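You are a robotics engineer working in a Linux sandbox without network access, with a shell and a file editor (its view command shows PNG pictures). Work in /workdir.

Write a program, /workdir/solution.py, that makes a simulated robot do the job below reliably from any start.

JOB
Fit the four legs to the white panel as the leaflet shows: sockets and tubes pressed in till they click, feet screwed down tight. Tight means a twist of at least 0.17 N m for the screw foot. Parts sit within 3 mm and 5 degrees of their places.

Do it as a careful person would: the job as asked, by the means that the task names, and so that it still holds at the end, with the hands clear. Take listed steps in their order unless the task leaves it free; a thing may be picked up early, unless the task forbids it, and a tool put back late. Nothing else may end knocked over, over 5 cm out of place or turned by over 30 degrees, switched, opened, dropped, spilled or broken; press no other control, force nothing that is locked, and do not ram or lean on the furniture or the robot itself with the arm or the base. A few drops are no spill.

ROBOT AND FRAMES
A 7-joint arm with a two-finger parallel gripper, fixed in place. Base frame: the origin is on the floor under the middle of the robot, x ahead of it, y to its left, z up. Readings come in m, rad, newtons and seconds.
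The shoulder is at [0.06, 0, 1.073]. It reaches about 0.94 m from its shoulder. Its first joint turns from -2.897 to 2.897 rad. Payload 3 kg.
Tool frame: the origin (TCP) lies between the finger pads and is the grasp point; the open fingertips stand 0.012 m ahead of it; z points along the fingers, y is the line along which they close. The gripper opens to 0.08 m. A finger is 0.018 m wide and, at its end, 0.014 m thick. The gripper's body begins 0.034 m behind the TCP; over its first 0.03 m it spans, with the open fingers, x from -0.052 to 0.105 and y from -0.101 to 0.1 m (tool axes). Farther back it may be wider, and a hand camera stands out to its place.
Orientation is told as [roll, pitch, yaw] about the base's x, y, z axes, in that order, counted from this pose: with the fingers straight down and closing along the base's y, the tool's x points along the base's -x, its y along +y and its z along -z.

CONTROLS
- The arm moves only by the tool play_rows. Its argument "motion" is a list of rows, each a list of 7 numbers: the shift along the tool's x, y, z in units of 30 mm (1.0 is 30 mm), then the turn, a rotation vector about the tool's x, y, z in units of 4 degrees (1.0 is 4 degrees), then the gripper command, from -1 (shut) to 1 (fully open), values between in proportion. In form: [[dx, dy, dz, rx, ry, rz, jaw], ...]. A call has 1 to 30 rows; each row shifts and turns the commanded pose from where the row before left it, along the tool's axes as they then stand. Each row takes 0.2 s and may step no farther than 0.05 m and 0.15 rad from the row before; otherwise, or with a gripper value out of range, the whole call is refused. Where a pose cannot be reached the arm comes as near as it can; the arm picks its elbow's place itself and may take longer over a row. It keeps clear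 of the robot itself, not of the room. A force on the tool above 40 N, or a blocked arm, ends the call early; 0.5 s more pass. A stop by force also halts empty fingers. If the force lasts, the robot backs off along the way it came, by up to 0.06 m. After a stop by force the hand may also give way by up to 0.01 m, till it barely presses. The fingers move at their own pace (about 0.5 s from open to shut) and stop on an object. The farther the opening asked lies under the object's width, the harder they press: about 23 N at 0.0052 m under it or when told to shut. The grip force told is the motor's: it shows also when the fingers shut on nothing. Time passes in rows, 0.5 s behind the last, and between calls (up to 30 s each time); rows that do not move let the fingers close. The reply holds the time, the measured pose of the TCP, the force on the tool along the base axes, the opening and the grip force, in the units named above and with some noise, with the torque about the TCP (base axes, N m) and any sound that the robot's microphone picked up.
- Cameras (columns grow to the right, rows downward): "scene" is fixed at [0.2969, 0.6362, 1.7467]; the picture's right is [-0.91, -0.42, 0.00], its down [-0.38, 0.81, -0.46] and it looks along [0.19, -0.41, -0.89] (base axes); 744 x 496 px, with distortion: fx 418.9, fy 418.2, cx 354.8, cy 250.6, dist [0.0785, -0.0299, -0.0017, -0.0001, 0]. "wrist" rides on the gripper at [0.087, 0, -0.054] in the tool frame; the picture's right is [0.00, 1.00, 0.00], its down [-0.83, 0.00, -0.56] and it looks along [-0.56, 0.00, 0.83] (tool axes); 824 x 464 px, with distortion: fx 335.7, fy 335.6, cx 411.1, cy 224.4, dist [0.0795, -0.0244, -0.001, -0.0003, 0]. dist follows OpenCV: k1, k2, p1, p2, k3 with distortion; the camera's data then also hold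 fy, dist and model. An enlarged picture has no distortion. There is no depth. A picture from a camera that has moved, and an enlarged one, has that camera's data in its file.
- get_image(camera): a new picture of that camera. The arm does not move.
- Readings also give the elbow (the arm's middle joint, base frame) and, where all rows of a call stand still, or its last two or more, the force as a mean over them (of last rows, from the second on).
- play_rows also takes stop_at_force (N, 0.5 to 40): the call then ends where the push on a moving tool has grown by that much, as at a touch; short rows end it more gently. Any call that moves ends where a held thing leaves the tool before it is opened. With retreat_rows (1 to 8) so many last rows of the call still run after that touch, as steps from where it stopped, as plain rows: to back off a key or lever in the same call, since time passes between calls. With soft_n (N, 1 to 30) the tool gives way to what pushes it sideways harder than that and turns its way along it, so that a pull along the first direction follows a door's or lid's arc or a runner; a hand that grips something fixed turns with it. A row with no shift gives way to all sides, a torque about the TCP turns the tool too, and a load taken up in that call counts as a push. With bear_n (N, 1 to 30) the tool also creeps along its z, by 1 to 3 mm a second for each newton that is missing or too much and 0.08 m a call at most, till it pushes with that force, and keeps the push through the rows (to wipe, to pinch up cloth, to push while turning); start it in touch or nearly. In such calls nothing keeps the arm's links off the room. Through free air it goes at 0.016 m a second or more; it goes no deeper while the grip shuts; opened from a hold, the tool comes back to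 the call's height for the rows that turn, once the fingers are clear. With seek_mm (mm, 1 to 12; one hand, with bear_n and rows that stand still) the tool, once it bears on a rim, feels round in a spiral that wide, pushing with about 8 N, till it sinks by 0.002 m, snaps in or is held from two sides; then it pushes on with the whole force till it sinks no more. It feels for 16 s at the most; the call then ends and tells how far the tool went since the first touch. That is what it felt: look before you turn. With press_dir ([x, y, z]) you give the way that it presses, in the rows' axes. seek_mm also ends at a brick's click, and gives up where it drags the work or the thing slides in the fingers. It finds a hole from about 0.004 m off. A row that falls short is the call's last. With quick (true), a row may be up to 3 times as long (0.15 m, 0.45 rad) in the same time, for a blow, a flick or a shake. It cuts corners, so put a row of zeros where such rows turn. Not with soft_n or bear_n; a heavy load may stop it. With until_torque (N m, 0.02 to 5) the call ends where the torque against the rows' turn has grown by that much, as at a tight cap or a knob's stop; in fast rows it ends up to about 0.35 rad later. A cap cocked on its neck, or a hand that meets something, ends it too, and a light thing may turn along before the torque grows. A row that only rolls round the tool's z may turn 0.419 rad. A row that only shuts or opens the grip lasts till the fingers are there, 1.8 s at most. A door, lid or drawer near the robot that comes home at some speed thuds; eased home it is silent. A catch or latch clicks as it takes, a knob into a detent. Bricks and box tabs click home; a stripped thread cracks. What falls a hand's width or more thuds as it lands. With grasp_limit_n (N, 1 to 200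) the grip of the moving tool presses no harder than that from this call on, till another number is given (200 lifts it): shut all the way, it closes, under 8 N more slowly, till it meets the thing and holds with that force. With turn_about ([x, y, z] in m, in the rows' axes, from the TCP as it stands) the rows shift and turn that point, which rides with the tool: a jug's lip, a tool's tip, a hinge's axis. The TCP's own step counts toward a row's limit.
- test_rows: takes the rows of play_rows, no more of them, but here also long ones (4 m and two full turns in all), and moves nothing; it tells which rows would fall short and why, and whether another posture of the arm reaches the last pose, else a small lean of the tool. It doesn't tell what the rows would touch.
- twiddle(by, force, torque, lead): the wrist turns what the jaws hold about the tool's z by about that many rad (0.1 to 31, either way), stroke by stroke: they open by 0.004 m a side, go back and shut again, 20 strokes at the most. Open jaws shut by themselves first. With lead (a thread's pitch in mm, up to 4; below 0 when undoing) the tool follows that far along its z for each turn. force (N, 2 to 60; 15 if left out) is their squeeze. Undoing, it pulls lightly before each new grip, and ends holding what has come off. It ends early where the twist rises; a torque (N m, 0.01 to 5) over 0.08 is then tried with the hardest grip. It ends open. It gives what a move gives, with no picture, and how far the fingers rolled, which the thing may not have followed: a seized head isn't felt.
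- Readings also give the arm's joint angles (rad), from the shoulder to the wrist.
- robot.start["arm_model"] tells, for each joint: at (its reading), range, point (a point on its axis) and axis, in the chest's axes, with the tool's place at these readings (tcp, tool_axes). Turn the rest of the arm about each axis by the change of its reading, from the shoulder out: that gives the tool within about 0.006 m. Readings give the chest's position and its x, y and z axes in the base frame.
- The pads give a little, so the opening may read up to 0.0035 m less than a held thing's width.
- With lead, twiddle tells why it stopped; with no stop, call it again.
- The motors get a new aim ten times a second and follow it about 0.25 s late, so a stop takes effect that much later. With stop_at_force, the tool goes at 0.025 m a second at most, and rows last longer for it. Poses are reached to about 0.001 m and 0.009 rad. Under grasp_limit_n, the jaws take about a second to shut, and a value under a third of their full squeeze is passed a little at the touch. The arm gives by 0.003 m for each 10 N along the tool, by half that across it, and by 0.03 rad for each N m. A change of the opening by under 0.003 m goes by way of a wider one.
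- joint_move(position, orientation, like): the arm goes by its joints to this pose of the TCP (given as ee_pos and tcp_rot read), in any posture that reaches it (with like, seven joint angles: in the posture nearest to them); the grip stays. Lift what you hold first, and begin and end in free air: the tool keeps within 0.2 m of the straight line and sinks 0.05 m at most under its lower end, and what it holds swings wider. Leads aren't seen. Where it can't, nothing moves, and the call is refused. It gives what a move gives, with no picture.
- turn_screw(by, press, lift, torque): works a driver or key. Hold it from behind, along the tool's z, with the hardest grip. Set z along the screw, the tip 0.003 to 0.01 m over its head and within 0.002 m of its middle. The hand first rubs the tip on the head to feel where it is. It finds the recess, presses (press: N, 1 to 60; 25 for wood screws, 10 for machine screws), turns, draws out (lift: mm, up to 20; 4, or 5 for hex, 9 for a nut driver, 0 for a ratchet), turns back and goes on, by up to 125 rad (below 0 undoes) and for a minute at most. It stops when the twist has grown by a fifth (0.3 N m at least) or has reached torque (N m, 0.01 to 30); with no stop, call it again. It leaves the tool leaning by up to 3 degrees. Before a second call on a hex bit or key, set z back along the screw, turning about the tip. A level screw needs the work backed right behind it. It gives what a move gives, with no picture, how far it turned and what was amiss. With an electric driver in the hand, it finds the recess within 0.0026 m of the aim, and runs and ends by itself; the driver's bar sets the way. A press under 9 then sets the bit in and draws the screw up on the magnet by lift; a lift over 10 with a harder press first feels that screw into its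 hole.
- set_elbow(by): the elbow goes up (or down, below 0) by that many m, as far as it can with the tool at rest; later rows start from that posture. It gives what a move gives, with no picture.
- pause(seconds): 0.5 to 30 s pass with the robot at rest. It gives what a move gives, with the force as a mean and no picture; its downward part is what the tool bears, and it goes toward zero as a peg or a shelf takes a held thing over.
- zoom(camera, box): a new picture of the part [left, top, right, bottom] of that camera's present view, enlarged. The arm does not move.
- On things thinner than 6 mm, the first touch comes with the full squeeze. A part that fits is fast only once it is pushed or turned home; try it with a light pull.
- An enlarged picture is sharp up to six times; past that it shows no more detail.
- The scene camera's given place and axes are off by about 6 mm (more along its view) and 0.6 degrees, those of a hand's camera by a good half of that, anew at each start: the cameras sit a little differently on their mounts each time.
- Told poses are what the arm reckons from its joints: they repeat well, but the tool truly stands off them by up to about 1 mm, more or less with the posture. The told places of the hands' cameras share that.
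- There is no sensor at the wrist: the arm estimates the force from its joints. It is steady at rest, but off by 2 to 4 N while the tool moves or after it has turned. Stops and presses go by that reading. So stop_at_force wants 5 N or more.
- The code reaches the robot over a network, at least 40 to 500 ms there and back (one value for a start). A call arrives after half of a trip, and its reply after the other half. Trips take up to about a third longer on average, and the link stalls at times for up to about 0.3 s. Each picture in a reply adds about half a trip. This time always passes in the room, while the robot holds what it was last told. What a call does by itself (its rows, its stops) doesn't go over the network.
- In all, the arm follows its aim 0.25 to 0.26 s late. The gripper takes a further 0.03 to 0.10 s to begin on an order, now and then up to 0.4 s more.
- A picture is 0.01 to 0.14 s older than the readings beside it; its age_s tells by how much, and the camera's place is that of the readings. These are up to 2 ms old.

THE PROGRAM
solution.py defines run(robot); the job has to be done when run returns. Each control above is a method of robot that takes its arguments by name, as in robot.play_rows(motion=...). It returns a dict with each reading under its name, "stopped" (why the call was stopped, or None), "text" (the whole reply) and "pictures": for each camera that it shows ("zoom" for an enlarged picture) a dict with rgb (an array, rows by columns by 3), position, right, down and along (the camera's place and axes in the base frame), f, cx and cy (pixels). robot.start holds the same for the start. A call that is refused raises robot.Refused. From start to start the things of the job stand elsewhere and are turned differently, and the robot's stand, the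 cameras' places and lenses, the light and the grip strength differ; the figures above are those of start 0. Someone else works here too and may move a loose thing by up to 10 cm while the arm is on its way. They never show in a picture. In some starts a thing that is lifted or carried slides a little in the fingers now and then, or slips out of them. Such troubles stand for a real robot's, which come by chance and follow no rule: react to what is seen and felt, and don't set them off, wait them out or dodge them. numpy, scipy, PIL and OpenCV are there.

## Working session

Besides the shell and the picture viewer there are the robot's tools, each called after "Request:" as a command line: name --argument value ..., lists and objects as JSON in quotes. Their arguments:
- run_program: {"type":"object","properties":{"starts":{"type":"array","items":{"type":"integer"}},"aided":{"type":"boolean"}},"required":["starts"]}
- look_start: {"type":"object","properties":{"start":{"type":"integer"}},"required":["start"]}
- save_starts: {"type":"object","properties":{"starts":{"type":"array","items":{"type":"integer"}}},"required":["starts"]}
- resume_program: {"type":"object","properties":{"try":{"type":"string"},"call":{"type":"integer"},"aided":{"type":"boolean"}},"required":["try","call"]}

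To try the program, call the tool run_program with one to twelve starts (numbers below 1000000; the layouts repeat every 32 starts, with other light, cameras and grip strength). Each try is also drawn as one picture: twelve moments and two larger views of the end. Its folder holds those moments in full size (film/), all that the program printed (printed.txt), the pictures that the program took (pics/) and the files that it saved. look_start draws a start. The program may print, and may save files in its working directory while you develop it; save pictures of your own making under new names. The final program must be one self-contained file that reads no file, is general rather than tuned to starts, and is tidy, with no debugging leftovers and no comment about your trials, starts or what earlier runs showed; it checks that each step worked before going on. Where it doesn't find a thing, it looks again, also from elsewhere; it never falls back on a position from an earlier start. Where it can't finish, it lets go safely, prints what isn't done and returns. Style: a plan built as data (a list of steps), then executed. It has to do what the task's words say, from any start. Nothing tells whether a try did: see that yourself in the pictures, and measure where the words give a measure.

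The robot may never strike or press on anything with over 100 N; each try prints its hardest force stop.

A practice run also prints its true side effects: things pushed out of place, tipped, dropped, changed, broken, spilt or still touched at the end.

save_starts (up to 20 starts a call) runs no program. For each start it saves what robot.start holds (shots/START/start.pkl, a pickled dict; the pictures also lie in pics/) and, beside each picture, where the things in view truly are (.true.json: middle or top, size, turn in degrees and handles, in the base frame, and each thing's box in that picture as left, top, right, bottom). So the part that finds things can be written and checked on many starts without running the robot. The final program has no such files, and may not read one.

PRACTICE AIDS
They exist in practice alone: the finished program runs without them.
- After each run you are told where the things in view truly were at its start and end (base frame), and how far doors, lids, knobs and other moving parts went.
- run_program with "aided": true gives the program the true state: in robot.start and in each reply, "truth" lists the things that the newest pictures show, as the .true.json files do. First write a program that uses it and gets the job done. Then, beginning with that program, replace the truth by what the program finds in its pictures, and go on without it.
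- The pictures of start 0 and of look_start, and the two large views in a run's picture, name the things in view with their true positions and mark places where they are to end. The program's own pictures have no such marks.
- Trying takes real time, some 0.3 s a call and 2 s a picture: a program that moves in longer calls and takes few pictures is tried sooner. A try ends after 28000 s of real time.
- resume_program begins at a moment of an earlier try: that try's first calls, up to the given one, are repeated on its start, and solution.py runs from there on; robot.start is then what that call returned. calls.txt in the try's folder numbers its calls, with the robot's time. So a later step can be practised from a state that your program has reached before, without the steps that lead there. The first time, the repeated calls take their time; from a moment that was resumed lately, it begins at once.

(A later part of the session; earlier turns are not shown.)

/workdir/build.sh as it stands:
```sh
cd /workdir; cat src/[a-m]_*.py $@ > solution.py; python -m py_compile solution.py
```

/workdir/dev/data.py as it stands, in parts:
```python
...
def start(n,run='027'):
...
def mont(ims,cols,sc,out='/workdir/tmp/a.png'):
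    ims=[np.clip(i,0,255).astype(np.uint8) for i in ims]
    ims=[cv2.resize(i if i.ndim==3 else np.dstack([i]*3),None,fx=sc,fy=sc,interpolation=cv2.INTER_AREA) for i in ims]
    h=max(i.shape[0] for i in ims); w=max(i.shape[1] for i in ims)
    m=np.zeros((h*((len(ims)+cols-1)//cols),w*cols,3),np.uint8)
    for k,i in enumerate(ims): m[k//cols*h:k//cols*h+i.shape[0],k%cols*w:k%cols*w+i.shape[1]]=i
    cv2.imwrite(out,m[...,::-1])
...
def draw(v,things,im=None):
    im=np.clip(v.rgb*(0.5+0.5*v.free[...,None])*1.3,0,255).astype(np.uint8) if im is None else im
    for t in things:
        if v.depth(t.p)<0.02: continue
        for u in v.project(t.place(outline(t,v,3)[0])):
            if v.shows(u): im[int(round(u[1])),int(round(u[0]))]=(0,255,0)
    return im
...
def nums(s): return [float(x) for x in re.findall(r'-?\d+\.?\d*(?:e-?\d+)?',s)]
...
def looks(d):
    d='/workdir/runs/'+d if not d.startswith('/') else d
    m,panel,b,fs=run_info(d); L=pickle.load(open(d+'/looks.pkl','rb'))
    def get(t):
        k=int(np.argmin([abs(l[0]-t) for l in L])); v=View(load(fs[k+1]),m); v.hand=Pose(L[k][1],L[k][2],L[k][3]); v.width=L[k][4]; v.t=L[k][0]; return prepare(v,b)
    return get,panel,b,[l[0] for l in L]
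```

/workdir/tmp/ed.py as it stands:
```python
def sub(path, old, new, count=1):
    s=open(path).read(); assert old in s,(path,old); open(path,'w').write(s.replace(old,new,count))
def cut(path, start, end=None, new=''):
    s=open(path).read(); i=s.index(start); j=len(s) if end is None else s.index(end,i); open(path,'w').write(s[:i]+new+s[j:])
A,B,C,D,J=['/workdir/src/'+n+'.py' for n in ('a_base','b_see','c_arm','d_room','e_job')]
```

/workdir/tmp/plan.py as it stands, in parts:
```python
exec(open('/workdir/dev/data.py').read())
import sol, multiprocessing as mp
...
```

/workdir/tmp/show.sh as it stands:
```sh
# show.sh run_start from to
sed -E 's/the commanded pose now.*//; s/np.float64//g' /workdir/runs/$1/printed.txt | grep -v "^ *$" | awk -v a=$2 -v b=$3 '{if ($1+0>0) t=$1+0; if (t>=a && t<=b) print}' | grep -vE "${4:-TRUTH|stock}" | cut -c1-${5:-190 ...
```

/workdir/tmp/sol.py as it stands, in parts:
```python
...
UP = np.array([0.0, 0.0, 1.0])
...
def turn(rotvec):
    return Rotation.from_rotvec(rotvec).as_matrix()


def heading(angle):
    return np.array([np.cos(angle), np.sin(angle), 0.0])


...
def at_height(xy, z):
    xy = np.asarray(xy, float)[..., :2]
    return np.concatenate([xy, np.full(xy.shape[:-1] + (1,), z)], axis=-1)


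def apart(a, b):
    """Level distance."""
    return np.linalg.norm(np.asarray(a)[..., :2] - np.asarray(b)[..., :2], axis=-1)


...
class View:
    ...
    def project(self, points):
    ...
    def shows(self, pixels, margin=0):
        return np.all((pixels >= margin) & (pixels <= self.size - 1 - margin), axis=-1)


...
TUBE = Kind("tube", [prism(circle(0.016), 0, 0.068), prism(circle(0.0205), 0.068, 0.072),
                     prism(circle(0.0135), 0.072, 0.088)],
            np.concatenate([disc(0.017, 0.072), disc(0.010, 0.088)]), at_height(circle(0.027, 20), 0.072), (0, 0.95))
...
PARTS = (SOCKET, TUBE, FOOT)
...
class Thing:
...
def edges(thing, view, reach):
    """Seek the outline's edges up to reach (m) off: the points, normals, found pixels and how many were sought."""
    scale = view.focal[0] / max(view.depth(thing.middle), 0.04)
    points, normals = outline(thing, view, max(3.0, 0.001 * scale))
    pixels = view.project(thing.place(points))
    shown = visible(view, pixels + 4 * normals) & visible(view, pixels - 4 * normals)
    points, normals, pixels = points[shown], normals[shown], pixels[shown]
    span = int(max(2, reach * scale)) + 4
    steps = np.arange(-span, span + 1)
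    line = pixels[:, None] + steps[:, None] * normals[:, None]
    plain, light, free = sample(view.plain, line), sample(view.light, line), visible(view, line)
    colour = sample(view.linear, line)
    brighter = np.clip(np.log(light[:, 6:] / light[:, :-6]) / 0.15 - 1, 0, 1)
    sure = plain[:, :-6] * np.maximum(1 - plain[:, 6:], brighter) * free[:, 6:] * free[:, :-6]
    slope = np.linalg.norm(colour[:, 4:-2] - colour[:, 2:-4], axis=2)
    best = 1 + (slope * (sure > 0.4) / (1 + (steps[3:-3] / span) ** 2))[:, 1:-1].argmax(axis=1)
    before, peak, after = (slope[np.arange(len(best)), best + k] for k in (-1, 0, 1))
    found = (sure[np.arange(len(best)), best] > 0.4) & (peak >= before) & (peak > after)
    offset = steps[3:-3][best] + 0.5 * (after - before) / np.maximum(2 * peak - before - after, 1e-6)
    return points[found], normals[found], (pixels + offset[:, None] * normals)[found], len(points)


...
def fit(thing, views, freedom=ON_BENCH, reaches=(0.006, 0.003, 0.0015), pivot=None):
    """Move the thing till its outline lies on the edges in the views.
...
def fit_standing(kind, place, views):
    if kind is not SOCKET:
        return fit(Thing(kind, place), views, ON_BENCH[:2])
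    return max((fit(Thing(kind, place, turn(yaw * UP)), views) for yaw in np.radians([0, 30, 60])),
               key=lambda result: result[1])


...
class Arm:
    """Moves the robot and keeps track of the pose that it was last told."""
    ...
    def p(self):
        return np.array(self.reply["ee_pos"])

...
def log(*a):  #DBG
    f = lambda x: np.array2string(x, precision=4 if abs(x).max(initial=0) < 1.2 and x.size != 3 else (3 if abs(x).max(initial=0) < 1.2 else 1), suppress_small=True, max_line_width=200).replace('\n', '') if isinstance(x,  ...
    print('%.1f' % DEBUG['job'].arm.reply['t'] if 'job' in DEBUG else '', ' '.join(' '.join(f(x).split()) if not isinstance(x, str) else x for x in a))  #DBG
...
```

View /workdir/tmp/a.png

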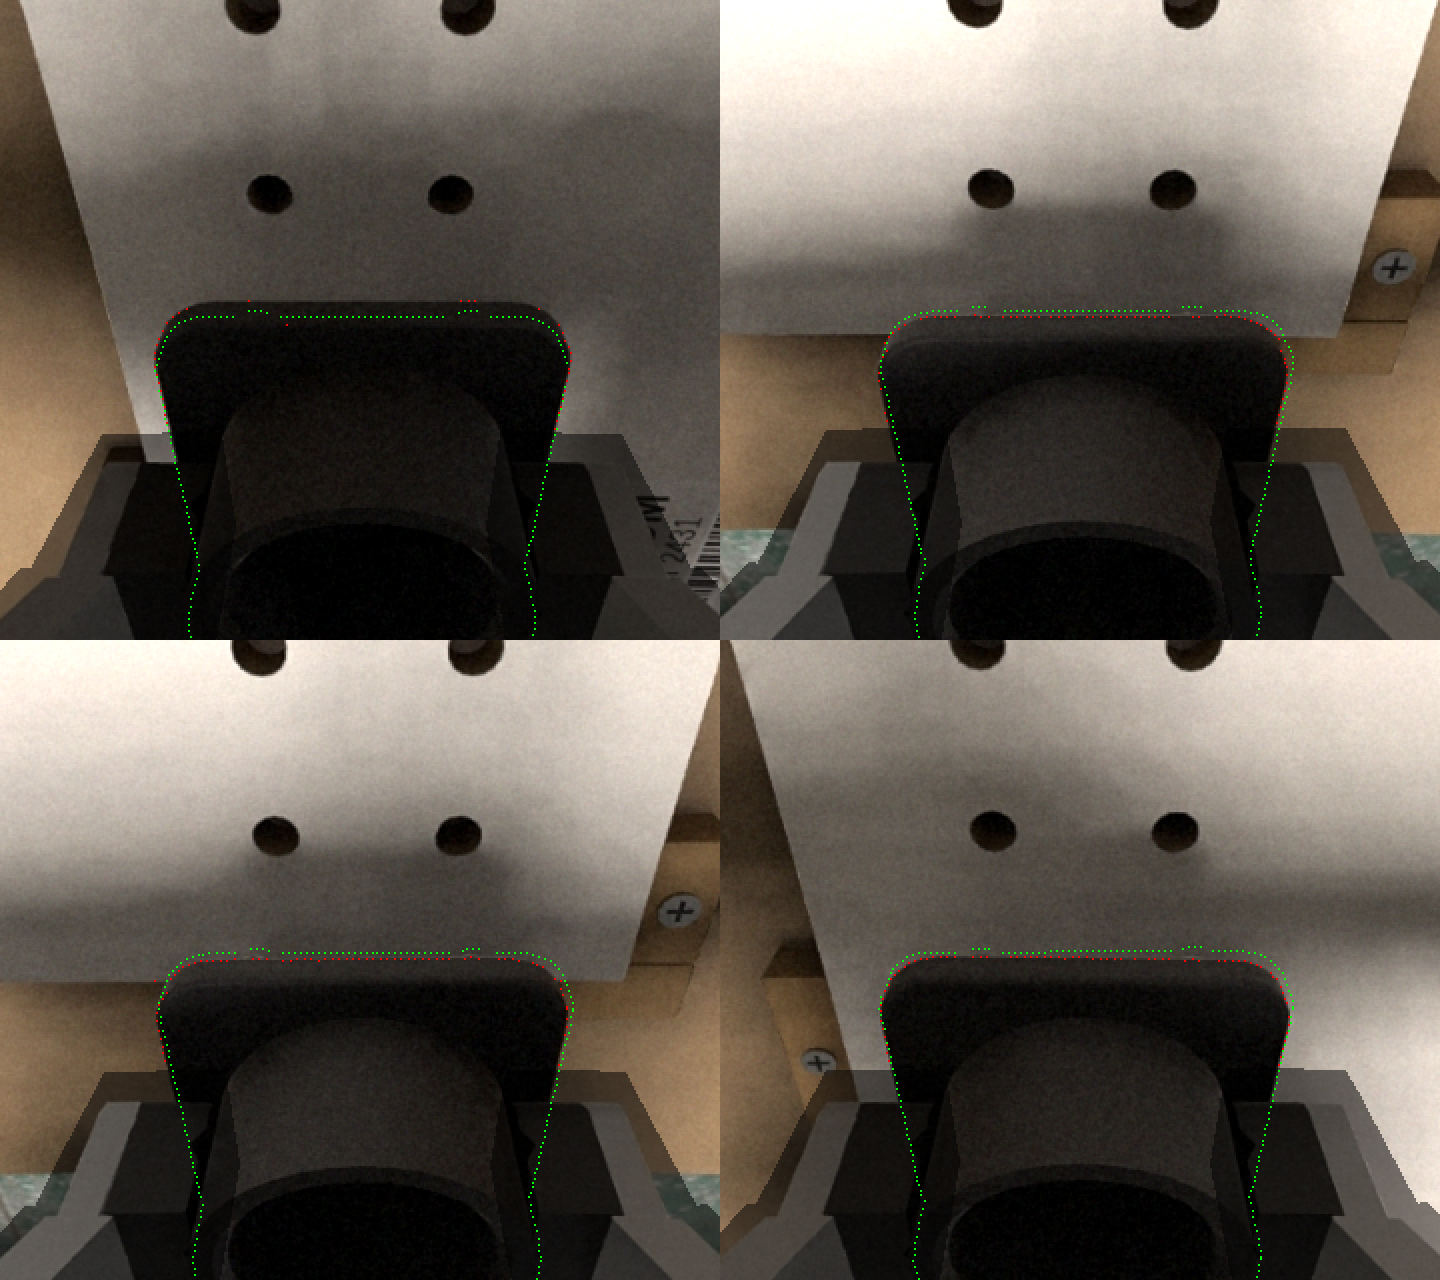

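```bash
cd /workdir && for s in 39 44 48 63; do echo "-- $s"; grep -A3 -B3 -E " slid|did not go" runs/076_start$s/printed.txt | grep -vE "TRUTH|stock" | cut -c1-150; done; grep -h "in hand" runs/076_start*/printed.txt | wc -l
```

```text
-- 39
260.9   seen [-0.06 -0.261 0. ] 0.7432
264.5   width 0.0266
272.8   socket [-0.4323 0.0541] 0.9385
272.8   slid
272.8   in hand [-2.5 -0.9 87.1] [-2.4 -0.9 0.5] [ 0.671 -0.457 0.357] 0.9661
275.5   over [ 0.2 0.8 34.6] yaw 1.962 [-0.007 -0.013 0. ]
279.4   in [-0.3 0.9 10.4] left 0.005387 6
-- 44
112.4   in [-0.5 -0. -1.6] left 0.008398 1
114.4   in [-0.4 -0. -1.6] left 0.008398 1
114.4   in hand [-0.9 0.7 28.9] [ 1.6 0.7 -1.7] [-0.001 0. 0.208] 0.7843
press in socket 3: the socket did not go in
116.6 == press in socket 3
120.9   holes 4 [-0.0165 -0.0052]
-- 48
289.3   seen [ 0.157 -0.362 0. ] 0.6992
293.1   width 0.0261
300.1   socket [ 0.444 -0.3993] 0.9912
300.1   slid
300.1   in hand [-0.8 -0.4 86.6] [-0.635 -0.369 0.765] [ 0.793 -0.347 1.16 ] 0.9444
302.7   over [-0.3 0.5 34.4] yaw -0.7859 [0.004 0.015 0. ]
306.6   in [ 0.6 -0.5 9.9] left 0.004935 5
--
764.3   in hand [-0.9 0.8 27. ] [-1.123 0.823 0.088] [0. 0. 1.2] 0.8252
767.1   over [ -0.2 0. 100.8] yaw 0.7849 [ 0. -0. 0.]
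769.3   in [-0.1 0.3 93.1] left 0.007113 8
769.3   slid
769.3   slid
769.3   in hand [-0.8 0.7 34.3] [ 0. -0.1 7.3] [ 0.041 -0.251 0.968] 0.9155
772.5 == screw down foot 3
784.3   take [ -0.1 -0.2 113.3] [-0.82 1.06 0.83] 0.0484 [-0.3 0.3 0. 2.3 -0. 0.6 -3. ]
-- 63
712.4   seen [ 0.297 -0.042 0. ] 0.8734
716.1   width 0.0479
724.1   socket [-0.3024 0.2563] 0.9884
724.1   slid
724.1   slid
724.1   in hand [-0.1 -0.3 40. ] [-0.3 -0.3 12.9] [0.059 0.954 0.306] 0.9052
726.8   over [ 0.2 0.7 101.2] yaw -0.7852 [ 0.012 -0.011 0. ]
729.3   in [ 0.4 0.7 88.6] left 0.002556 8
144
```

```bash
cd /workdir && grep -il "seek" runs/*/calls.txt runs/*/printed.txt 2>/dev/null | head; grep -n "seek" -r src tmp/src_v1 tmp/src_v2 dev 2>/dev/null | head; ls runs/076_start41 runs/076_start41/film; grep -n "" runs/076_start41/calls.txt | awk -F'[: ]' '$3>140 && $3<160' 
```

```text
tmp/src_v2/x_exp.py:26:def seek_flats(job, leg):
runs/076_start41:
calls.txt
film
film.png
looks.pkl
pics
printed.txt
solution.py

runs/076_start41/film:
00_0s.png
01_57s.png
02_99s.png
03_146s.png
04_229s.png
05_357s.png
06_509s.png
07_666s.png
08_811s.png
09_931s.png
10_1089s.png
11_1246s.png
86:86 141.1 s play_rows
87:87 146.2 s play_rows
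88:88 147.9 s joint_move
89:89 148.9 s play_rows
90:90 149.0 s get_image
91:91 151.5 s play_rows
92:92 153.9 s play_rows
93:93 155.3 s play_rows
94:94 157.0 s play_rows
95:95 157.1 s get_image
96:96 158.7 s play_rows
97:97 158.8 s get_image
```

```bash
cd /workdir && cat src/x_exp.py; cat > src/x_seek.py <<'EOF'


def run(robot):
    arm = Arm(robot); arm.opening = 0
    print(arm.p, arm.force)
    p0 = arm.p
    r = robot.play_rows(motion=[[0, 0, 0, 0, 0, 0, -1]] * 5, bear_n=10, seek_mm=4)
    print(r['text'][:900]); print((np.array(r['ee_pos']) - p0) * 1000, r.get('heard'))
    r = robot.get_image(camera='scene'); r['pictures']['scene']['rgb']
    print([(t['name'], t['centre'], t['tilt']) for t in r.get('truth', []) if 'ocket' in t['name'] or 'anel' in t['name']])
    print(' ' * 3000)
EOF
bash build.sh src/x_seek.py
```

```text
def setup(robot, mount, panel, leaflet, upto=3, bench=None):
    job = Job(robot); DEBUG['job'] = job
    job.mount = np.array(mount); job.panel = np.array(panel); job.leaflet = Thing(LEAFLET, at_height(leaflet, 0.74))
    job.legs = [Leg(p) for p in panel_points(job.panel, LEG_PLACES)]
    job.bench = bench
    for l in job.legs:
        job.arm.sounds += ['snap'] * min(upto, 2)
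        for k in PARTS[:upto]: l.parts[k] = job.in_place(k, l)
    return job, job.arm
```

Request:
resume_program --try "076_start41" --call 92 --aided true

```text
start 41: the program ran to its end; ended at 160 s after 2 calls; force stops 0; side effects: plinth socket0 is still touched; picture: runs/077_start41/film.png
truly, at the start (base frame, m): leg socket middle [0.677, 0.359, 0.758], turned 172.0 degrees; leg tube middle [0.42, -0.001, 0.784], turned -66.0 degrees; screw foot middle [0.554, -0.416, 0.756], turned 92.0 degrees; leg socket middle [0.557, 0.357, 0.758], turned 175.0 degrees; leg tube middle [0.875, -0.236, 0.784], turned 11.0 degrees; screw foot middle [0.497, -0.233, 0.756], turned -82.0 degrees; leg socket middle [0.648, 0.443, 0.758], turned 22.0 degrees; leg tube middle [0.646, -0.164, 0.784], turned -95.0 degrees; screw foot middle [0.425, -0.22, 0.756], turned -167.0 degrees; leg socket middle [0.692, 0.567, 0.758], turned 0.0 degrees; leg tube middle [0.829, -0.109, 0.784], turned 51.0 degrees; screw foot middle [0.569, -0.194, 0.756], turned 82.0 degrees
truly, at the end (base frame, m): leg socket middle [0.515, -0.028, 0.766], turned 0.0 degrees; leg tube middle [0.42, -0.001, 0.784], turned -66.0 degrees; screw foot middle [0.554, -0.416, 0.756], turned 92.0 degrees; leg socket middle [0.675, -0.028, 0.766], turned 180.0 degrees; leg tube middle [0.875, -0.236, 0.784], turned 11.0 degrees; screw foot middle [0.497, -0.233, 0.756], turned -82.0 degrees; leg tube middle [0.646, -0.164, 0.784], turned -95.0 degrees; screw foot middle [0.425, -0.22, 0.756], turned -167.0 degrees; leg socket middle [0.692, 0.567, 0.758], turned 0.0 degrees; leg tube middle [0.829, -0.109, 0.784], turned 51.0 degrees; screw foot middle [0.569,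 -0.194, 0.756], turned 82.0 degrees; bottom panel middle [0.596, 0.1, 0.749], turned -90.0 degrees; leaflet middle [0.92, 0.171, 0.873], turned -95.0 degrees
```

```bash
cd /workdir && cut -c1-1000 runs/077_start41/printed.txt | grep -v "^ *$"; cat runs/077_start41/calls.txt | tail -3
```

```text
[ 0.5175 -0.0275  0.787 ] [-1.2 -0.2  1.8]
t: 159.7
ee_pos: [0.5148, -0.0281, 0.7772]
tcp_rot: [0.002, 0.005, 3.142]
wrist_force: [1.3, 0.9, 1.0]
mean force: [-0.57, -0.45, 6.28]
moment: [-0.06, 0.16, 0.02]
width: 0.0406
grip_force: 29.5
joint angles: [-0.12, 0.379, 0.045, 2.517, -0.075, 0.241, -3.147]
elbow: [0.253, -0.0199, 1.336]
joints allow a turn about the tool's z of: [6.109, -1.222]
the tool went since the first touch: [-0.003, -0.0004, -0.0099]
chest position: [-0.0002, 0.0, 1.073]
chest axes: [[1.0, 0.0, 0.0], [0.0, 1.0, 0.0], [0.0, 0.0, 1.0]]
heard: snap
stopped in row 5: it sank and bears again, or is held from two sides; the commanded pose is now the measured one
[-2.7 -0.6 -9.8] snap
[('leg socket', [0.515, -0.028, 0.766], 0), ('leg socket', [0.675, -0.028, 0.766], 0), ('leg socket', [0.648, 0.443, 0.758], 0), ('leg socket', [0.692, 0.567, 0.758], 0), ('bottom panel', [0.596, 0.1, 0.749], 0)]
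92 153.9 s play_rows
93 159.7 s play_rows
94 159.8 s get_image
```

```bash
cd /workdir && bash tmp/show.sh 076_start37 330 800 'TRUTH|identify' 230 | head -50
```

```text
334.3 stock [0.971 0.208 0.74 ] 90 [('f', 0.667, -0.279, 0.7, 1), ('f', 0.542, -0.262, 0.69, 1), ('f', 0.54, -0.408, 0.66, 1), ('f', 0.645, -0.169, 0.52, 1), ('t', 0.685, -0.4, 0.43, 0), ('t', 0.896, -0.274, 0.34, 1)]
334.3   strays [array([ 0.69849265, -0.42059804, 0.74 ]), array([0.60740529, 0.75604464, 0.74 ]), array([0.69634885, 0.75428363, 0.74 ]), array([0.75812757, 0.75703796, 0.74 ])]
360.5   inspect [ 0.685 -0.4 0.74 ] 3 tube [ 0.686 -0.401 0.784] 0 0.5512
360.5 pick tube [ 0.686 -0.401 0.74 ] tilt 0 yaw -0.4457 lean [0. 0. 0.] cost 0.009936 stretch 0.6561
368.5   seen [-0.662 0.242 0. ] 0.74
371.9   seen [-0.151 -0.02 0. ] 0.8278
376.0   width 0.0267
385.2   socket [-0.3786 -0.2216] 0.9925
385.2   in hand [-2.3 0.5 87. ] [-2.2 0.5 1. ] [-0. 0. -2.8] 0.9174
388.2   over [ 0.2 0.2 34.6] yaw 1.962 [-0.001 0.002 0. ]
392.2   in [-0.3 0.9 10.1] left 0.005061 6
408.4   press 3 [-0.5 -0.1 -1.5] [-0.3 1.4 3.4] 1
409.9 == press in tube 3
409.9 pick tube [ 0.896 -0.274 0.74 ] tilt 0 yaw -0.2618 lean [ 0.58 -0.155 0. ] cost 1.557 stretch 0.7008
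418.2   seen [-0.93 0.087 0. ] 0.9397
421.6   seen [0.677 0.011 0. ] 0.3913
press in tube 3: the parts are no longer where they were
421.6 == press in tube 3
450.8 stock [0.97 0.208 0.74 ] 100 [('f', 0.54, -0.408, 0.72, 1), ('f', 0.541, -0.262, 0.72, 1), ('f', 0.666, -0.279, 0.68, 1), ('f', 0.645, -0.17, 0.65, 1), ('t', 0.895, -0.274, 0.37, 1)]
450.8 pick tube [ 0.895 -0.274 0.74 ] tilt 0 yaw -0.2618 lean [ 0.58 -0.155 0. ] cost 1.552 stretch 0.7006
461.3   seen [-0.934 0.442 0. ] 0.8879
464.8   seen [ 1.4 -0. 0. ] 0.3922
press in tube 3: the parts are no longer where they were
464.8 == press in tube 3
494.0 stock [0.971 0.208 0.74 ] 122 [('f', 0.667, -0.279, 0.69, 1), ('f', 0.54, -0.408, 0.68, 1), ('f', 0.541, -0.262, 0.67, 1), ('f', 0.645, -0.169, 0.61, 1), ('t', 0.895, -0.274, 0.38, 1)]
494.0 pick tube [ 0.895 -0.274 0.74 ] tilt 0 yaw -0.2618 lean [ 0.58 -0.155 0. ] cost 1.552 stretch 0.7006
503.7   seen [-0.492 0.571 0. ] 0.8957
507.3   seen [ 0.59 -0.174 0. ] 0.5106
511.4   width 0.0265
513.0 set down [0.686 0.4 0.829] yaw -1.003 lean 0.599 slant 0.599 cost 0.9533
529.4   touched True [ 0.225 -0.036 0.2 ]
558.4 stock [0.971 0.208 0.74 ] 101 [('f', 0.667, -0.279, 0.72, 1), ('f', 0.542, -0.262, 0.64, 1), ('f', 0.645, -0.169, 0.61, 1), ('f', 0.54, -0.407, 0.61, 1)]
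558.4   strays [array([0.60695357, 0.75640302, 0.74 ]), array([0.69604209, 0.7544594 , 0.74 ]), array([0.75812204, 0.75767927, 0.74 ]), array([0.44467324, 0.00186196, 0.74 ])]
586.1   inspect [0.445 0.002 0.74 ] 3 tube [ 0.448 -0. 0.759] 85.94 0.1588
608.5   inspect [ 0.616 -0.029 0.763] 3 tube [ 0.617 -0.037 0.777] 85.94 0.181
press in tube 3: no tube was found within reach
608.5 == press in tube 3
638.8 stock [0.97 0.208 0.74 ] 109 [('f', 0.54, -0.408, 0.76, 1), ('f', 0.666, -0.279, 0.71, 1), ('f', 0.541, -0.262, 0.67, 1), ('f', 0.645, -0.17, 0.65, 1), ('t', 0.686, 0.397, 0.37, 0)]
638.8   strays [array([ 0.7750939 , -0.55848309, 0.74 ]), array([ 0.68788365, -0.55819546, 0.74 ]), array([ 0.88806046, -0.55632323, 0.74 ]), array([ 0.44341143, -0.00942271, 0.74 ])]
664.5   inspect [0.686 0.397 0.74 ] 3 tube [0.686 0.398 0.784] 0 0.45
674.9   inspect [ 0.775 -0.558 0.74 ] 1 tube [ 0.788 -0.558 0.759] 85.94 0.2941
680.3   inspect [ 0.688 -0.558 0.74 ] 1 tube [ 0.681 -0.557 0.759] 85.94 0.281
704.1   inspect [ 0.443 -0.009 0.74 ] 3 tube [ 0.449 -0.014 0.759] 85.94 0.1357
726.6   inspect [ 0.616 -0.029 0.763] 3 tube [ 0.617 -0.036 0.777] 85.94 0.1835
press in tube 3: no tube was found within reach
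726.6 == press in tube 3
756.8 stock [0.971 0.208 0.74 ] 132 [('f', 0.54, -0.408, 0.73, 1), ('f', 0.542, -0.262, 0.71, 1), ('f', 0.667, -0.279, 0.69, 1), ('f', 0.645, -0.169, 0.63, 1), ('t', 0.686, 0.398, 0.39, 0)]
756.8   strays [array([0.86265969, 0.75313679, 0.74 ]), array([0.4433086 , 0.04441078, 0.74 ]), array([0.44341829, 0.13691071, 0.74 ]), array([0.44780346, 0.46851865, 0.74 ])]
781.4   inspect [0.686 0.398 0.74 ] 3 tube [0.687 0.398 0.784] 0 0.438
```

```bash
cd /workdir && cat > tmp/t10.py <<'EOF'
exec(open('/workdir/dev/data.py').read())
get,panel,b,ts=looks('076_start37')
print([t for t in ts if 630<t<670])
ims=[]
def crop(v,part,half=90):
    im=draw(v,[part],np.clip((v.rgb/255)**0.7*300*(0.5+0.5*v.free[...,None]),0,255).astype(np.uint8))
    pts,nor,pix,n=edges(part,v,0.0015)
    for u in pix: im[int(round(u[1])),int(round(u[0]))]=(255,0,0)
    c=v.project(part.middle).astype(int); im=np.pad(im,((half,half),(half,half),(0,0))); pl=np.pad(v.plain*255,half)
    return im[c[1]:c[1]+2*half,c[0]:c[0]+2*half], pl[c[1]:c[1]+2*half,c[0]:c[0]+2*half]
V=[get(t) for t in ts if 640<t<665]
part,s=fit(Thing(TUBE,np.array([0.686,0.398,0.74])),V); print(part.p,s)
C=[crop(v,part) for v in V]
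v=get(421.6); part,s=fit(Thing(TUBE,np.array([0.895,-0.274,0.74])),[v]); print(s); C.append([cv2.resize(i,(180,180)) for i in crop(v,part,130)])
mont([c[0] for c in C]+[c[1] for c in C],4,2)
EOF
python tmp/t10.py
```

```text
[633.0, 635.8, 638.8, 649.5, 655.7, 664.5]
[0.6864 0.398  0.74  ] 0.4607329842931937
0.38961038961038963
```

View /workdir/tmp/a.png

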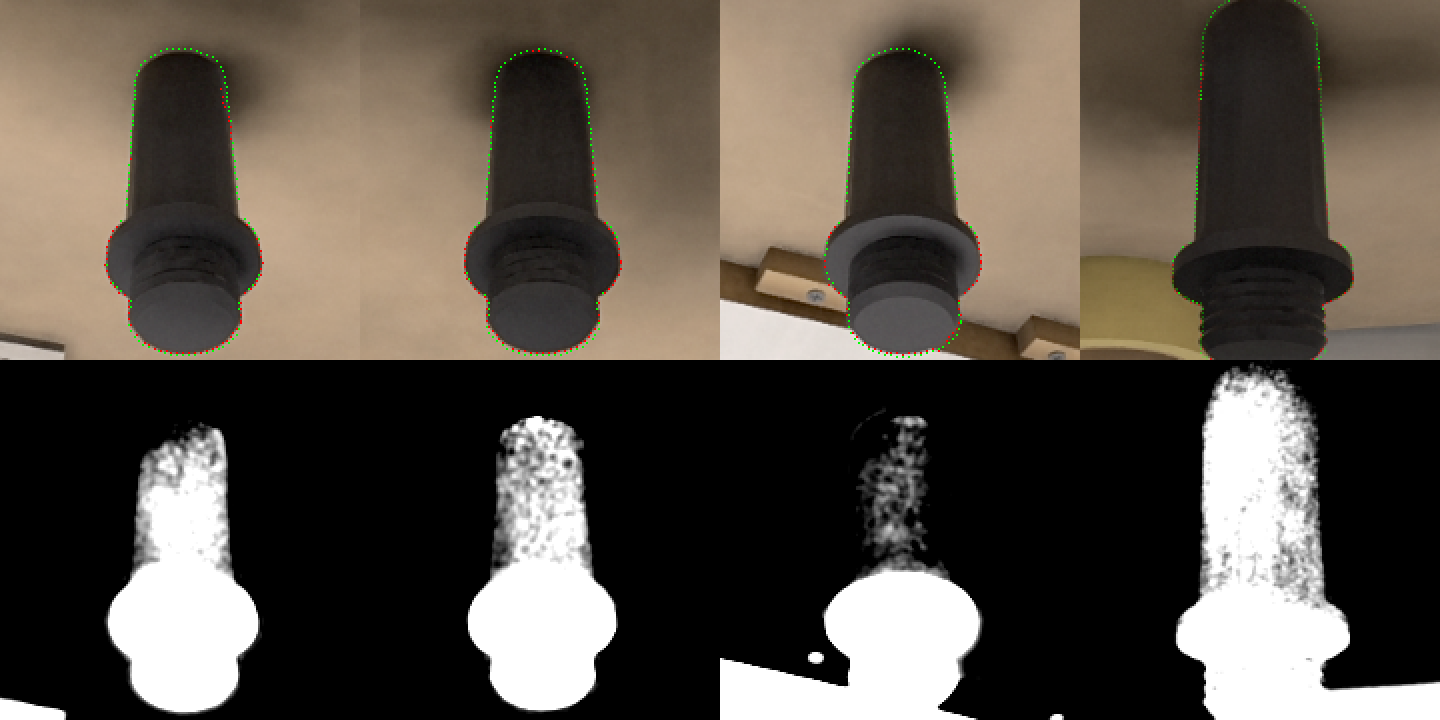

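```bash
cd /workdir && cat > tmp/t11.py <<'EOF'
exec(open('/workdir/dev/data.py').read())
K={k.name:k for k in PARTS}
rng=np.random.default_rng(0)
res=[]
for d in sorted(glob.glob('/workdir/runs/076_start*')):
    get,panel,b,ts=looks(d)
    L=[l for l in open(d+'/printed.txt').read().split('\n')]
    for i,l in enumerate(L):
        if ' pick ' in l and ' seen ' in L[i+1] and ' seen ' in L[i+2]:
            kind=K[l.split()[2]]; p=np.array(nums(l.split('[')[1])[:3])
            if p[2]>0.741: continue
            v1,v2=get(float(L[i+1].split()[0])),get(float(L[i+2].split()[0]))
            a,s0=fit_standing(kind,p,[v1])
            a,s1=fit(Thing(kind,a.p+at_height(rng.normal(0,0.001,2),0),a.axes),[v1]); c,s2=fit(a,[v2])
            # false support: same part sought 25 mm and 60 mm aside
            f=[fit(Thing(kind,a.p+r*heading(rng.uniform(0,7)),a.axes),[v]) for r in (0.025,0.06) for v in (v1,v2)]
            f=[s if apart(t.p,a.p)>0.003 else 0 for t,s in f]
            e=(c.p-a.p)@turn(v2.hand.yaw*UP)*1000
            res.append((PARTS.index(kind),s1,s2,e[0],e[1],max(f),int(d[-2:]),v1.t))
R=np.array(res)
for k in range(3):
    r=R[R[:,0]==k]; print(PARTS[k].name,len(r))
    for j,n in ((1,'s1'),(2,'s2'),(3,'ex'),(4,'ey'),(5,'false')): print('  ',n,np.percentile(r[:,j],[0,10,50,90,100]).round(2))
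    print('  worst',r[np.argsort(np.minimum(r[:,1],r[:,2]))[:3]][:,[6,7,1,2]].tolist(), r[np.argsort(-np.hypot(r[:,3],r[:,4]))[:2]][:,[6,7,3,4]].round(2).tolist())
EOF
OMP_NUM_THREADS=1 python tmp/t11.py; cp -r src tmp/src_v3; python - <<'EOF'
exec(open('/workdir/tmp/ed.py').read())
sub(B,'''    brighter = np.clip(np.log(light[:, 6:] / light[:, :-6]) / 0.15 - 1, 0, 1)
    sure = plain[:, :-6] * np.maximum(1 - plain[:, 6:], brighter) * free[:, 6:] * free[:, :-6]
''','''    brighter = np.clip(np.log(light[:, 6:] / light[:, :-6]) / 0.15 - 1, 0, 1)
    sure = np.maximum(plain[:, :-6] * (1 - plain[:, 6:]), (0.5 + plain[:, :-6] / 2) * brighter) * free[:, 6:] * free[:, :-6]
''')
EOF
OMP_NUM_THREADS=1 python tmp/t11.py
```

```text
socket 54
   s1 [0.69 0.76 0.86 0.95 0.98]
   s2 [0.6  0.81 0.91 0.96 0.99]
   ex [-0.49 -0.07  0.3   0.63  2.54]
   ey [-0.45 -0.2   0.05  0.33  0.52]
   false [0.06 0.09 0.15 0.28 0.32]
  worst [[41.0, 46.2, 0.7557251908396947, 0.6033519553072626], [37.0, 83.8, 0.9393939393939394, 0.672316384180791], [43.0, 51.9, 0.688, 0.9640718562874252]] [[41.0, 46.2, 2.54, -0.05], [45.0, 43.8, 0.74, -0.45]]
tube 58
   s1 [0.58 0.69 0.8  0.88 0.93]
   s2 [0.39 0.58 0.72 0.83 0.91]
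   ex [-1.23 -0.6  -0.02  0.56  1.52]
   ey [-0.37 -0.14  0.15  0.35  0.5 ]
   false [0.01 0.06 0.11 0.2  0.4 ]
  worst [[37.0, 418.2, 0.8547008547008547, 0.3922413793103448], [37.0, 461.3, 0.8448275862068966, 0.42735042735042733], [41.0, 813.3, 0.7445255474452555, 0.472636815920398]] [[59.0, 393.9, 1.52, 0.0], [37.0, 461.3, 1.28, 0.29]]
foot 43
   s1 [0.71 0.77 0.83 0.89 0.9 ]
   s2 [0.54 0.75 0.79 0.82 0.87]
   ex [-0.36 -0.23  0.04  0.28  0.74]
   ey [-0.51 -0.25 -0.    0.18  0.31]
   false [0.   0.   0.05 0.11 0.19]
  worst [[59.0, 624.0, 0.7475728155339806, 0.5369127516778524], [45.0, 463.6, 0.7054794520547946, 0.7485029940119761], [51.0, 505.1, 0.7087378640776699, 0.8157894736842105]] [[48.0, 666.4, 0.74, -0.11], [51.0, 570.4, 0.11, -0.51]]
socket 54
   s1 [0.61 0.75 0.84 0.94 0.98]
   s2 [0.52 0.81 0.93 0.97 0.98]
   ex [-2.01 -0.1   0.33  0.62  1.04]
   ey [-0.44 -0.2   0.04  0.34  0.53]
   false [0.05 0.09 0.17 0.29 0.32]
  worst [[37.0, 83.8, 0.7803030303030303, 0.5166666666666667], [41.0, 401.6, 0.6090225563909775, 0.9281767955801105], [41.0, 46.2, 0.7894736842105263, 0.6629834254143646]] [[37.0, 83.8, -2.01, 0.03], [41.0, 401.6, 1.04, 0.07]]
tube 58
   s1 [0.62 0.76 0.89 0.94 0.96]
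   s2 [0.54 0.68 0.79 0.87 0.91]
   ex [-1.39 -0.47  0.04  1.07  1.86]
   ey [-0.29 -0.15  0.12  0.35  0.44]
   false [0.02 0.06 0.13 0.21 0.46]
  worst [[43.0, 257.8, 0.6458333333333334, 0.541095890410959], [39.0, 171.2, 0.7628865979381443, 0.5878378378378378], [51.0, 298.8, 0.62, 0.8333333333333334]] [[37.0, 461.3, 1.86, 0.19], [59.0, 393.9, 1.75, 0.12]]
foot 43
   s1 [0.71 0.77 0.83 0.89 0.9 ]
   s2 [0.53 0.74 0.79 0.83 0.87]
   ex [-0.34 -0.23  0.07  0.29  0.73]
   ey [-0.51 -0.25  0.    0.16  0.31]
   false [0.   0.   0.08 0.14 0.19]
  worst [[59.0, 624.0, 0.7669902912621359, 0.5333333333333333], [45.0, 463.6, 0.7054794520547946, 0.7485029940119761], [45.0, 536.0, 0.8899082568807339, 0.7272727272727273]] [[48.0, 666.4, 0.73, -0.11], [51.0, 570.4, 0.11, -0.51]]
```

```bash
cd /workdir && cat >> dev/data.py <<'EOF'
def crop(v,part,half=90,reach=0.0015,size=None):
    im=draw(v,[part],np.clip((v.rgb/255)**0.7*300*(0.5+0.5*v.free[...,None]),0,255).astype(np.uint8))
    pts,nor,pix,n=edges(part,v,reach)
    for u in pix:
        if v.shows(u): im[int(round(u[1])),int(round(u[0]))]=(255,0,0)
    c=np.clip(v.project(part.middle),0,v.size-1).astype(int); im=np.pad(im,((half,half),(half,half),(0,0)))
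    im=im[c[1]:c[1]+2*half,c[0]:c[0]+2*half]
    return im if size is None else cv2.resize(im,(size,size),interpolation=cv2.INTER_CUBIC)
KINDS={k.name:k for k in PARTS}
EOF
cat > tmp/t10.py <<'EOF'
exec(open('/workdir/dev/data.py').read())
ims=[]
for s,t,k in ((37,83.8,2),(41,401.6,1),(41,46.2,2),(43,257.8,2),(59,393.9,2),(37,461.3,2)):
    d=f'/workdir/runs/076_start{s}'; get,panel,b,ts=looks(d)
    L=open(d+'/printed.txt').read().split('\n'); i=[j for j,l in enumerate(L) if l.startswith('%.1f   seen'%t)][0]-1
    kind=KINDS[L[i].split()[2]]; p=np.array(nums(L[i].split('[')[1])[:3])
    v1,v2=get(t),get(float(L[i+2].split()[0]))
    a,s0=fit_standing(kind,p,[v1])
    if k==2: a,s0=fit(a,[v2])
    ims.append(crop(v2 if k==2 else v1,a,150 if kind is TUBE else 120,size=480))
mont(ims,3,1)
EOF
python tmp/t10.py
```

```text
(no output)
```

View /workdir/tmp/a.png

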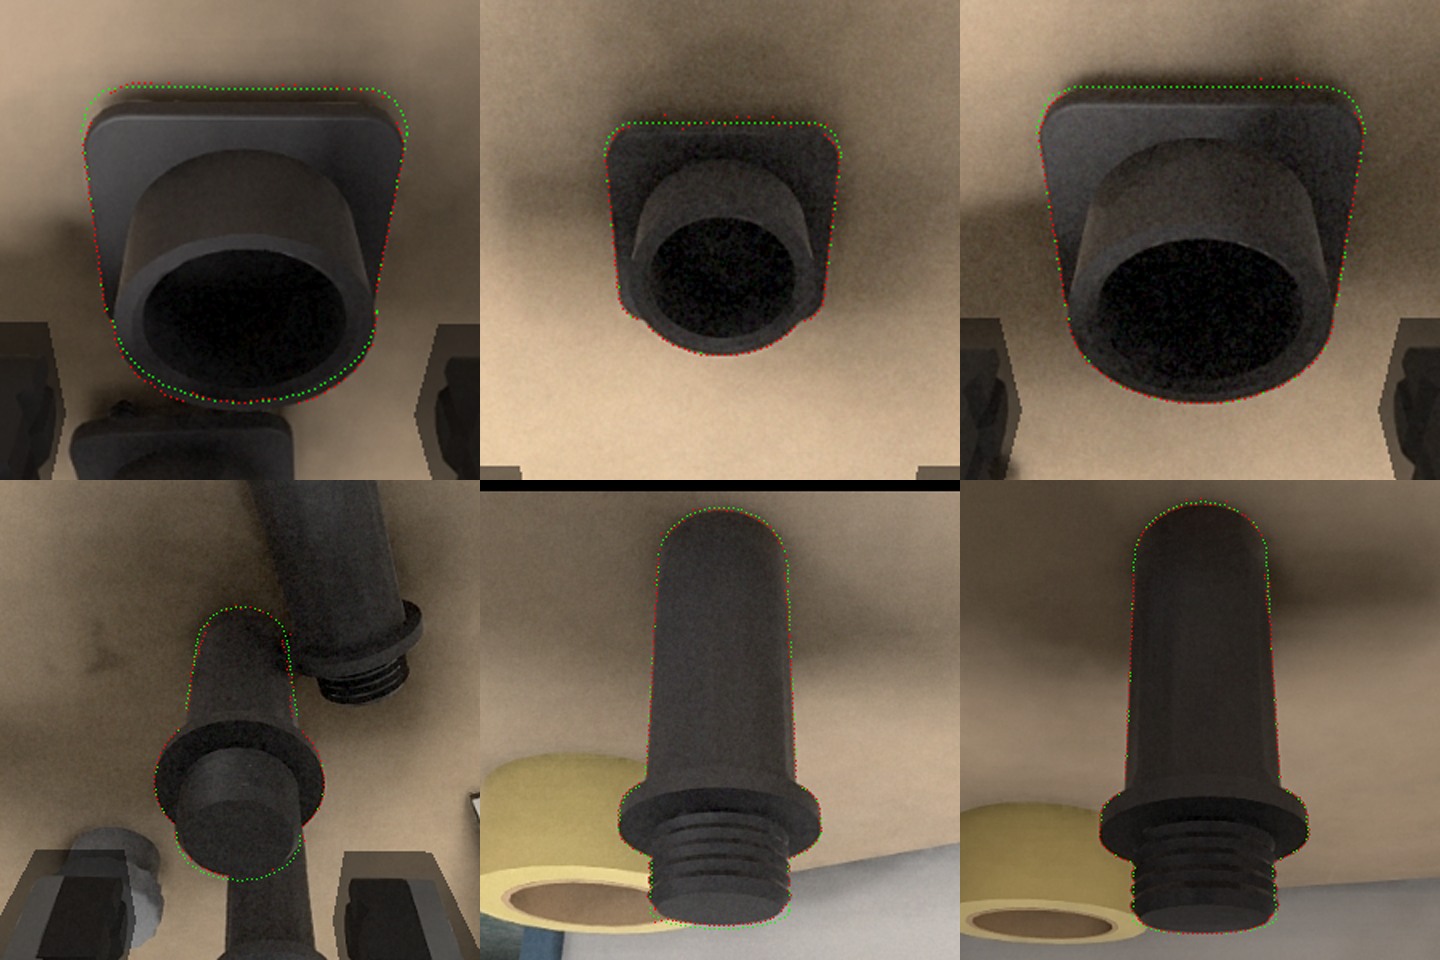

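```bash
cd /workdir && awk '$2>686 && $2<700' runs/076_start41/calls.txt; cat > src/x_seek.py <<'EOF'


def run(robot):
    print(robot.start['text'][:700])
    for k in range(14):
        r = robot.get_image(camera='scene'); r['pictures']['scene']['rgb']
        print(r.get('t'), [(t['centre'], t['tilt']) for t in r.get('truth', []) if 'tube' in t['name'] and t['centre'][0] < 0.5])
    print(' ' * 3000)
EOF
bash build.sh src/x_seek.py
```

```text
417 688.8 s play_rows
418 688.9 s get_image
419 690.8 s play_rows
420 692.2 s play_rows
421 693.6 s play_rows
422 693.7 s get_image
423 694.9 s play_rows
424 696.3 s play_rows
425 698.5 s play_rows
426 699.4 s joint_move
```

Request:
resume_program --try "076_start41" --call 421 --aided true

```text
start 41: the program ran to its end; ended at 700 s after 14 calls; force stops 0; side effects: plinth tube0 is still touched; picture: runs/078_start41/film.png
truly, at the start (base frame, m): leg socket middle [0.677, 0.359, 0.758], turned 172.0 degrees; leg tube middle [0.42, -0.001, 0.784], turned -66.0 degrees; screw foot middle [0.554, -0.416, 0.756], turned 92.0 degrees; leg socket middle [0.557, 0.357, 0.758], turned 175.0 degrees; leg tube middle [0.875, -0.236, 0.784], turned 11.0 degrees; screw foot middle [0.497, -0.233, 0.756], turned -82.0 degrees; leg socket middle [0.648, 0.443, 0.758], turned 22.0 degrees; leg tube middle [0.646, -0.164, 0.784], turned -95.0 degrees; screw foot middle [0.425, -0.22, 0.756], turned -167.0 degrees; leg socket middle [0.692, 0.567, 0.758], turned 0.0 degrees; leg tube middle [0.829, -0.109, 0.784], turned 51.0 degrees; screw foot middle [0.569, -0.194, 0.756], turned 82.0 degrees
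truly, at the end (base frame, m): leg socket middle [0.532, 0.088, 0.776], turned 9.0 degrees; leg tube middle [0.42, -0.001, 0.823], turned -70.0 degrees; screw foot middle [0.554, -0.416, 0.756], turned 92.0 degrees; leg socket middle [0.676, -0.028, 0.766], turned 180.0 degrees; leg tube middle [0.875, -0.236, 0.784], turned 11.0 degrees; screw foot middle [0.497, -0.233, 0.756], turned -82.0 degrees; leg socket middle [0.516, -0.028, 0.766], turned 0.0 degrees; leg tube middle [0.676, 0.229, 0.802], turned -147.0 degrees; screw foot middle [0.425, -0.22, 0.756], turned -167.0 degrees; leg socket middle [0.516, 0.228, 0.766], turned -90.0 degrees; leg tube middle [0.516, 0.228, 0.808], turned 6.0 degrees; screw foot middle [0.569, -0.194, 0.756], turned 82.0 degrees; bottom panel middle [0.596, 0.1, 0.749], turned -90.0 degrees
```

```bash
cd /workdir && cut -c1-300 runs/078_start41/printed.txt | grep -v "^ *$"; grep TRUTH runs/076_start41/printed.txt | sed -n 7p | cut -c1-700; ls runs/078_start41/pics | head -40
```

```text
t: 697.5
ee_pos: [0.4189, -0.0007, 0.8663]
tcp_rot: [-0.002, 0.101, 0.0]
wrist_force: [-0.3, 0.9, -2.3]
moment: [-0.05, 0.01, -0.36]
width: 0.0262
grip_force: 28.4
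joint angles: [0.019, -0.084, -0.021, 2.791, -0.007, 0.534, 0.003]
elbow: [0.1162, -0.0013, 1.3951]
joints allow a turn about the tool's z of: [2.094, -3.665]
chest position: [-0.0002, 0.0, 1.073]
chest axes: [[1.0, 0.0, 0.0], [0.0, 1.0, 0.0], [0.0, 0.0, 1.0]]
None [([0.42, -0.001, 0.824], 0)]
None [([0.42, -0.001, 0.824], 0)]
None [([0.42, -0.001, 0.824], 0)]
None [([0.42, -0.001, 0.823], 0)]
None [([0.42, -0.001, 0.823], 0)]
None [([0.42, -0.001, 0.823], 0)]
None [([0.42, -0.001, 0.823], 0)]
None [([0.42, -0.001, 0.823], 0)]
None [([0.42, -0.001, 0.823], 0)]
None [([0.42, -0.001, 0.823], 0)]
None [([0.42, -0.001, 0.823], 0)]
None [([0.42, -0.001, 0.823], 0)]
None [([0.42, -0.001, 0.823], 0)]
None [([0.42, -0.001, 0.823], 0)]
693.6 TRUTH [('cket', 0.676, 0.228, 0.766, 0), ('tube', 0.434, -0.003, 0.79, 18), ('foot', 0.554, -0.416, 0.756, 0), ('cket', 0.676, -0.028, 0.766, 0), ('tube', 0.875, -0.236, 0.784, 0), ('foot', 0.497, -0.233, 0.756, 0), ('cket', 0.516, -0.028, 0.766, 0), ('tube', 0.676, 0.228, 0.807, 0), ('foot', 0.425, -0.22, 0.756, 0), ('cket', 0.516, 0.228, 0.766, 0), ('tube', 0.516, 0.228, 0.807, 0), ('foot', 0.569, -0.194, 0.756, 0), ('anel', 0.596, 0.1, 0.749, 0)]
473_scene.json
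473_scene.png
474_scene.json
474_scene.png
475_scene.json
475_scene.png
476_scene.json
476_scene.png
477_scene.json
477_scene.png
478_scene.json
478_scene.png
479_scene.json
479_scene.png
480_scene.json
480_scene.png
481_scene.json
481_scene.png
482_scene.json
482_scene.png
483_scene.json
483_scene.png
484_scene.json
484_scene.png
485_scene.json
485_scene.png
486_scene.json
486_scene.png
```

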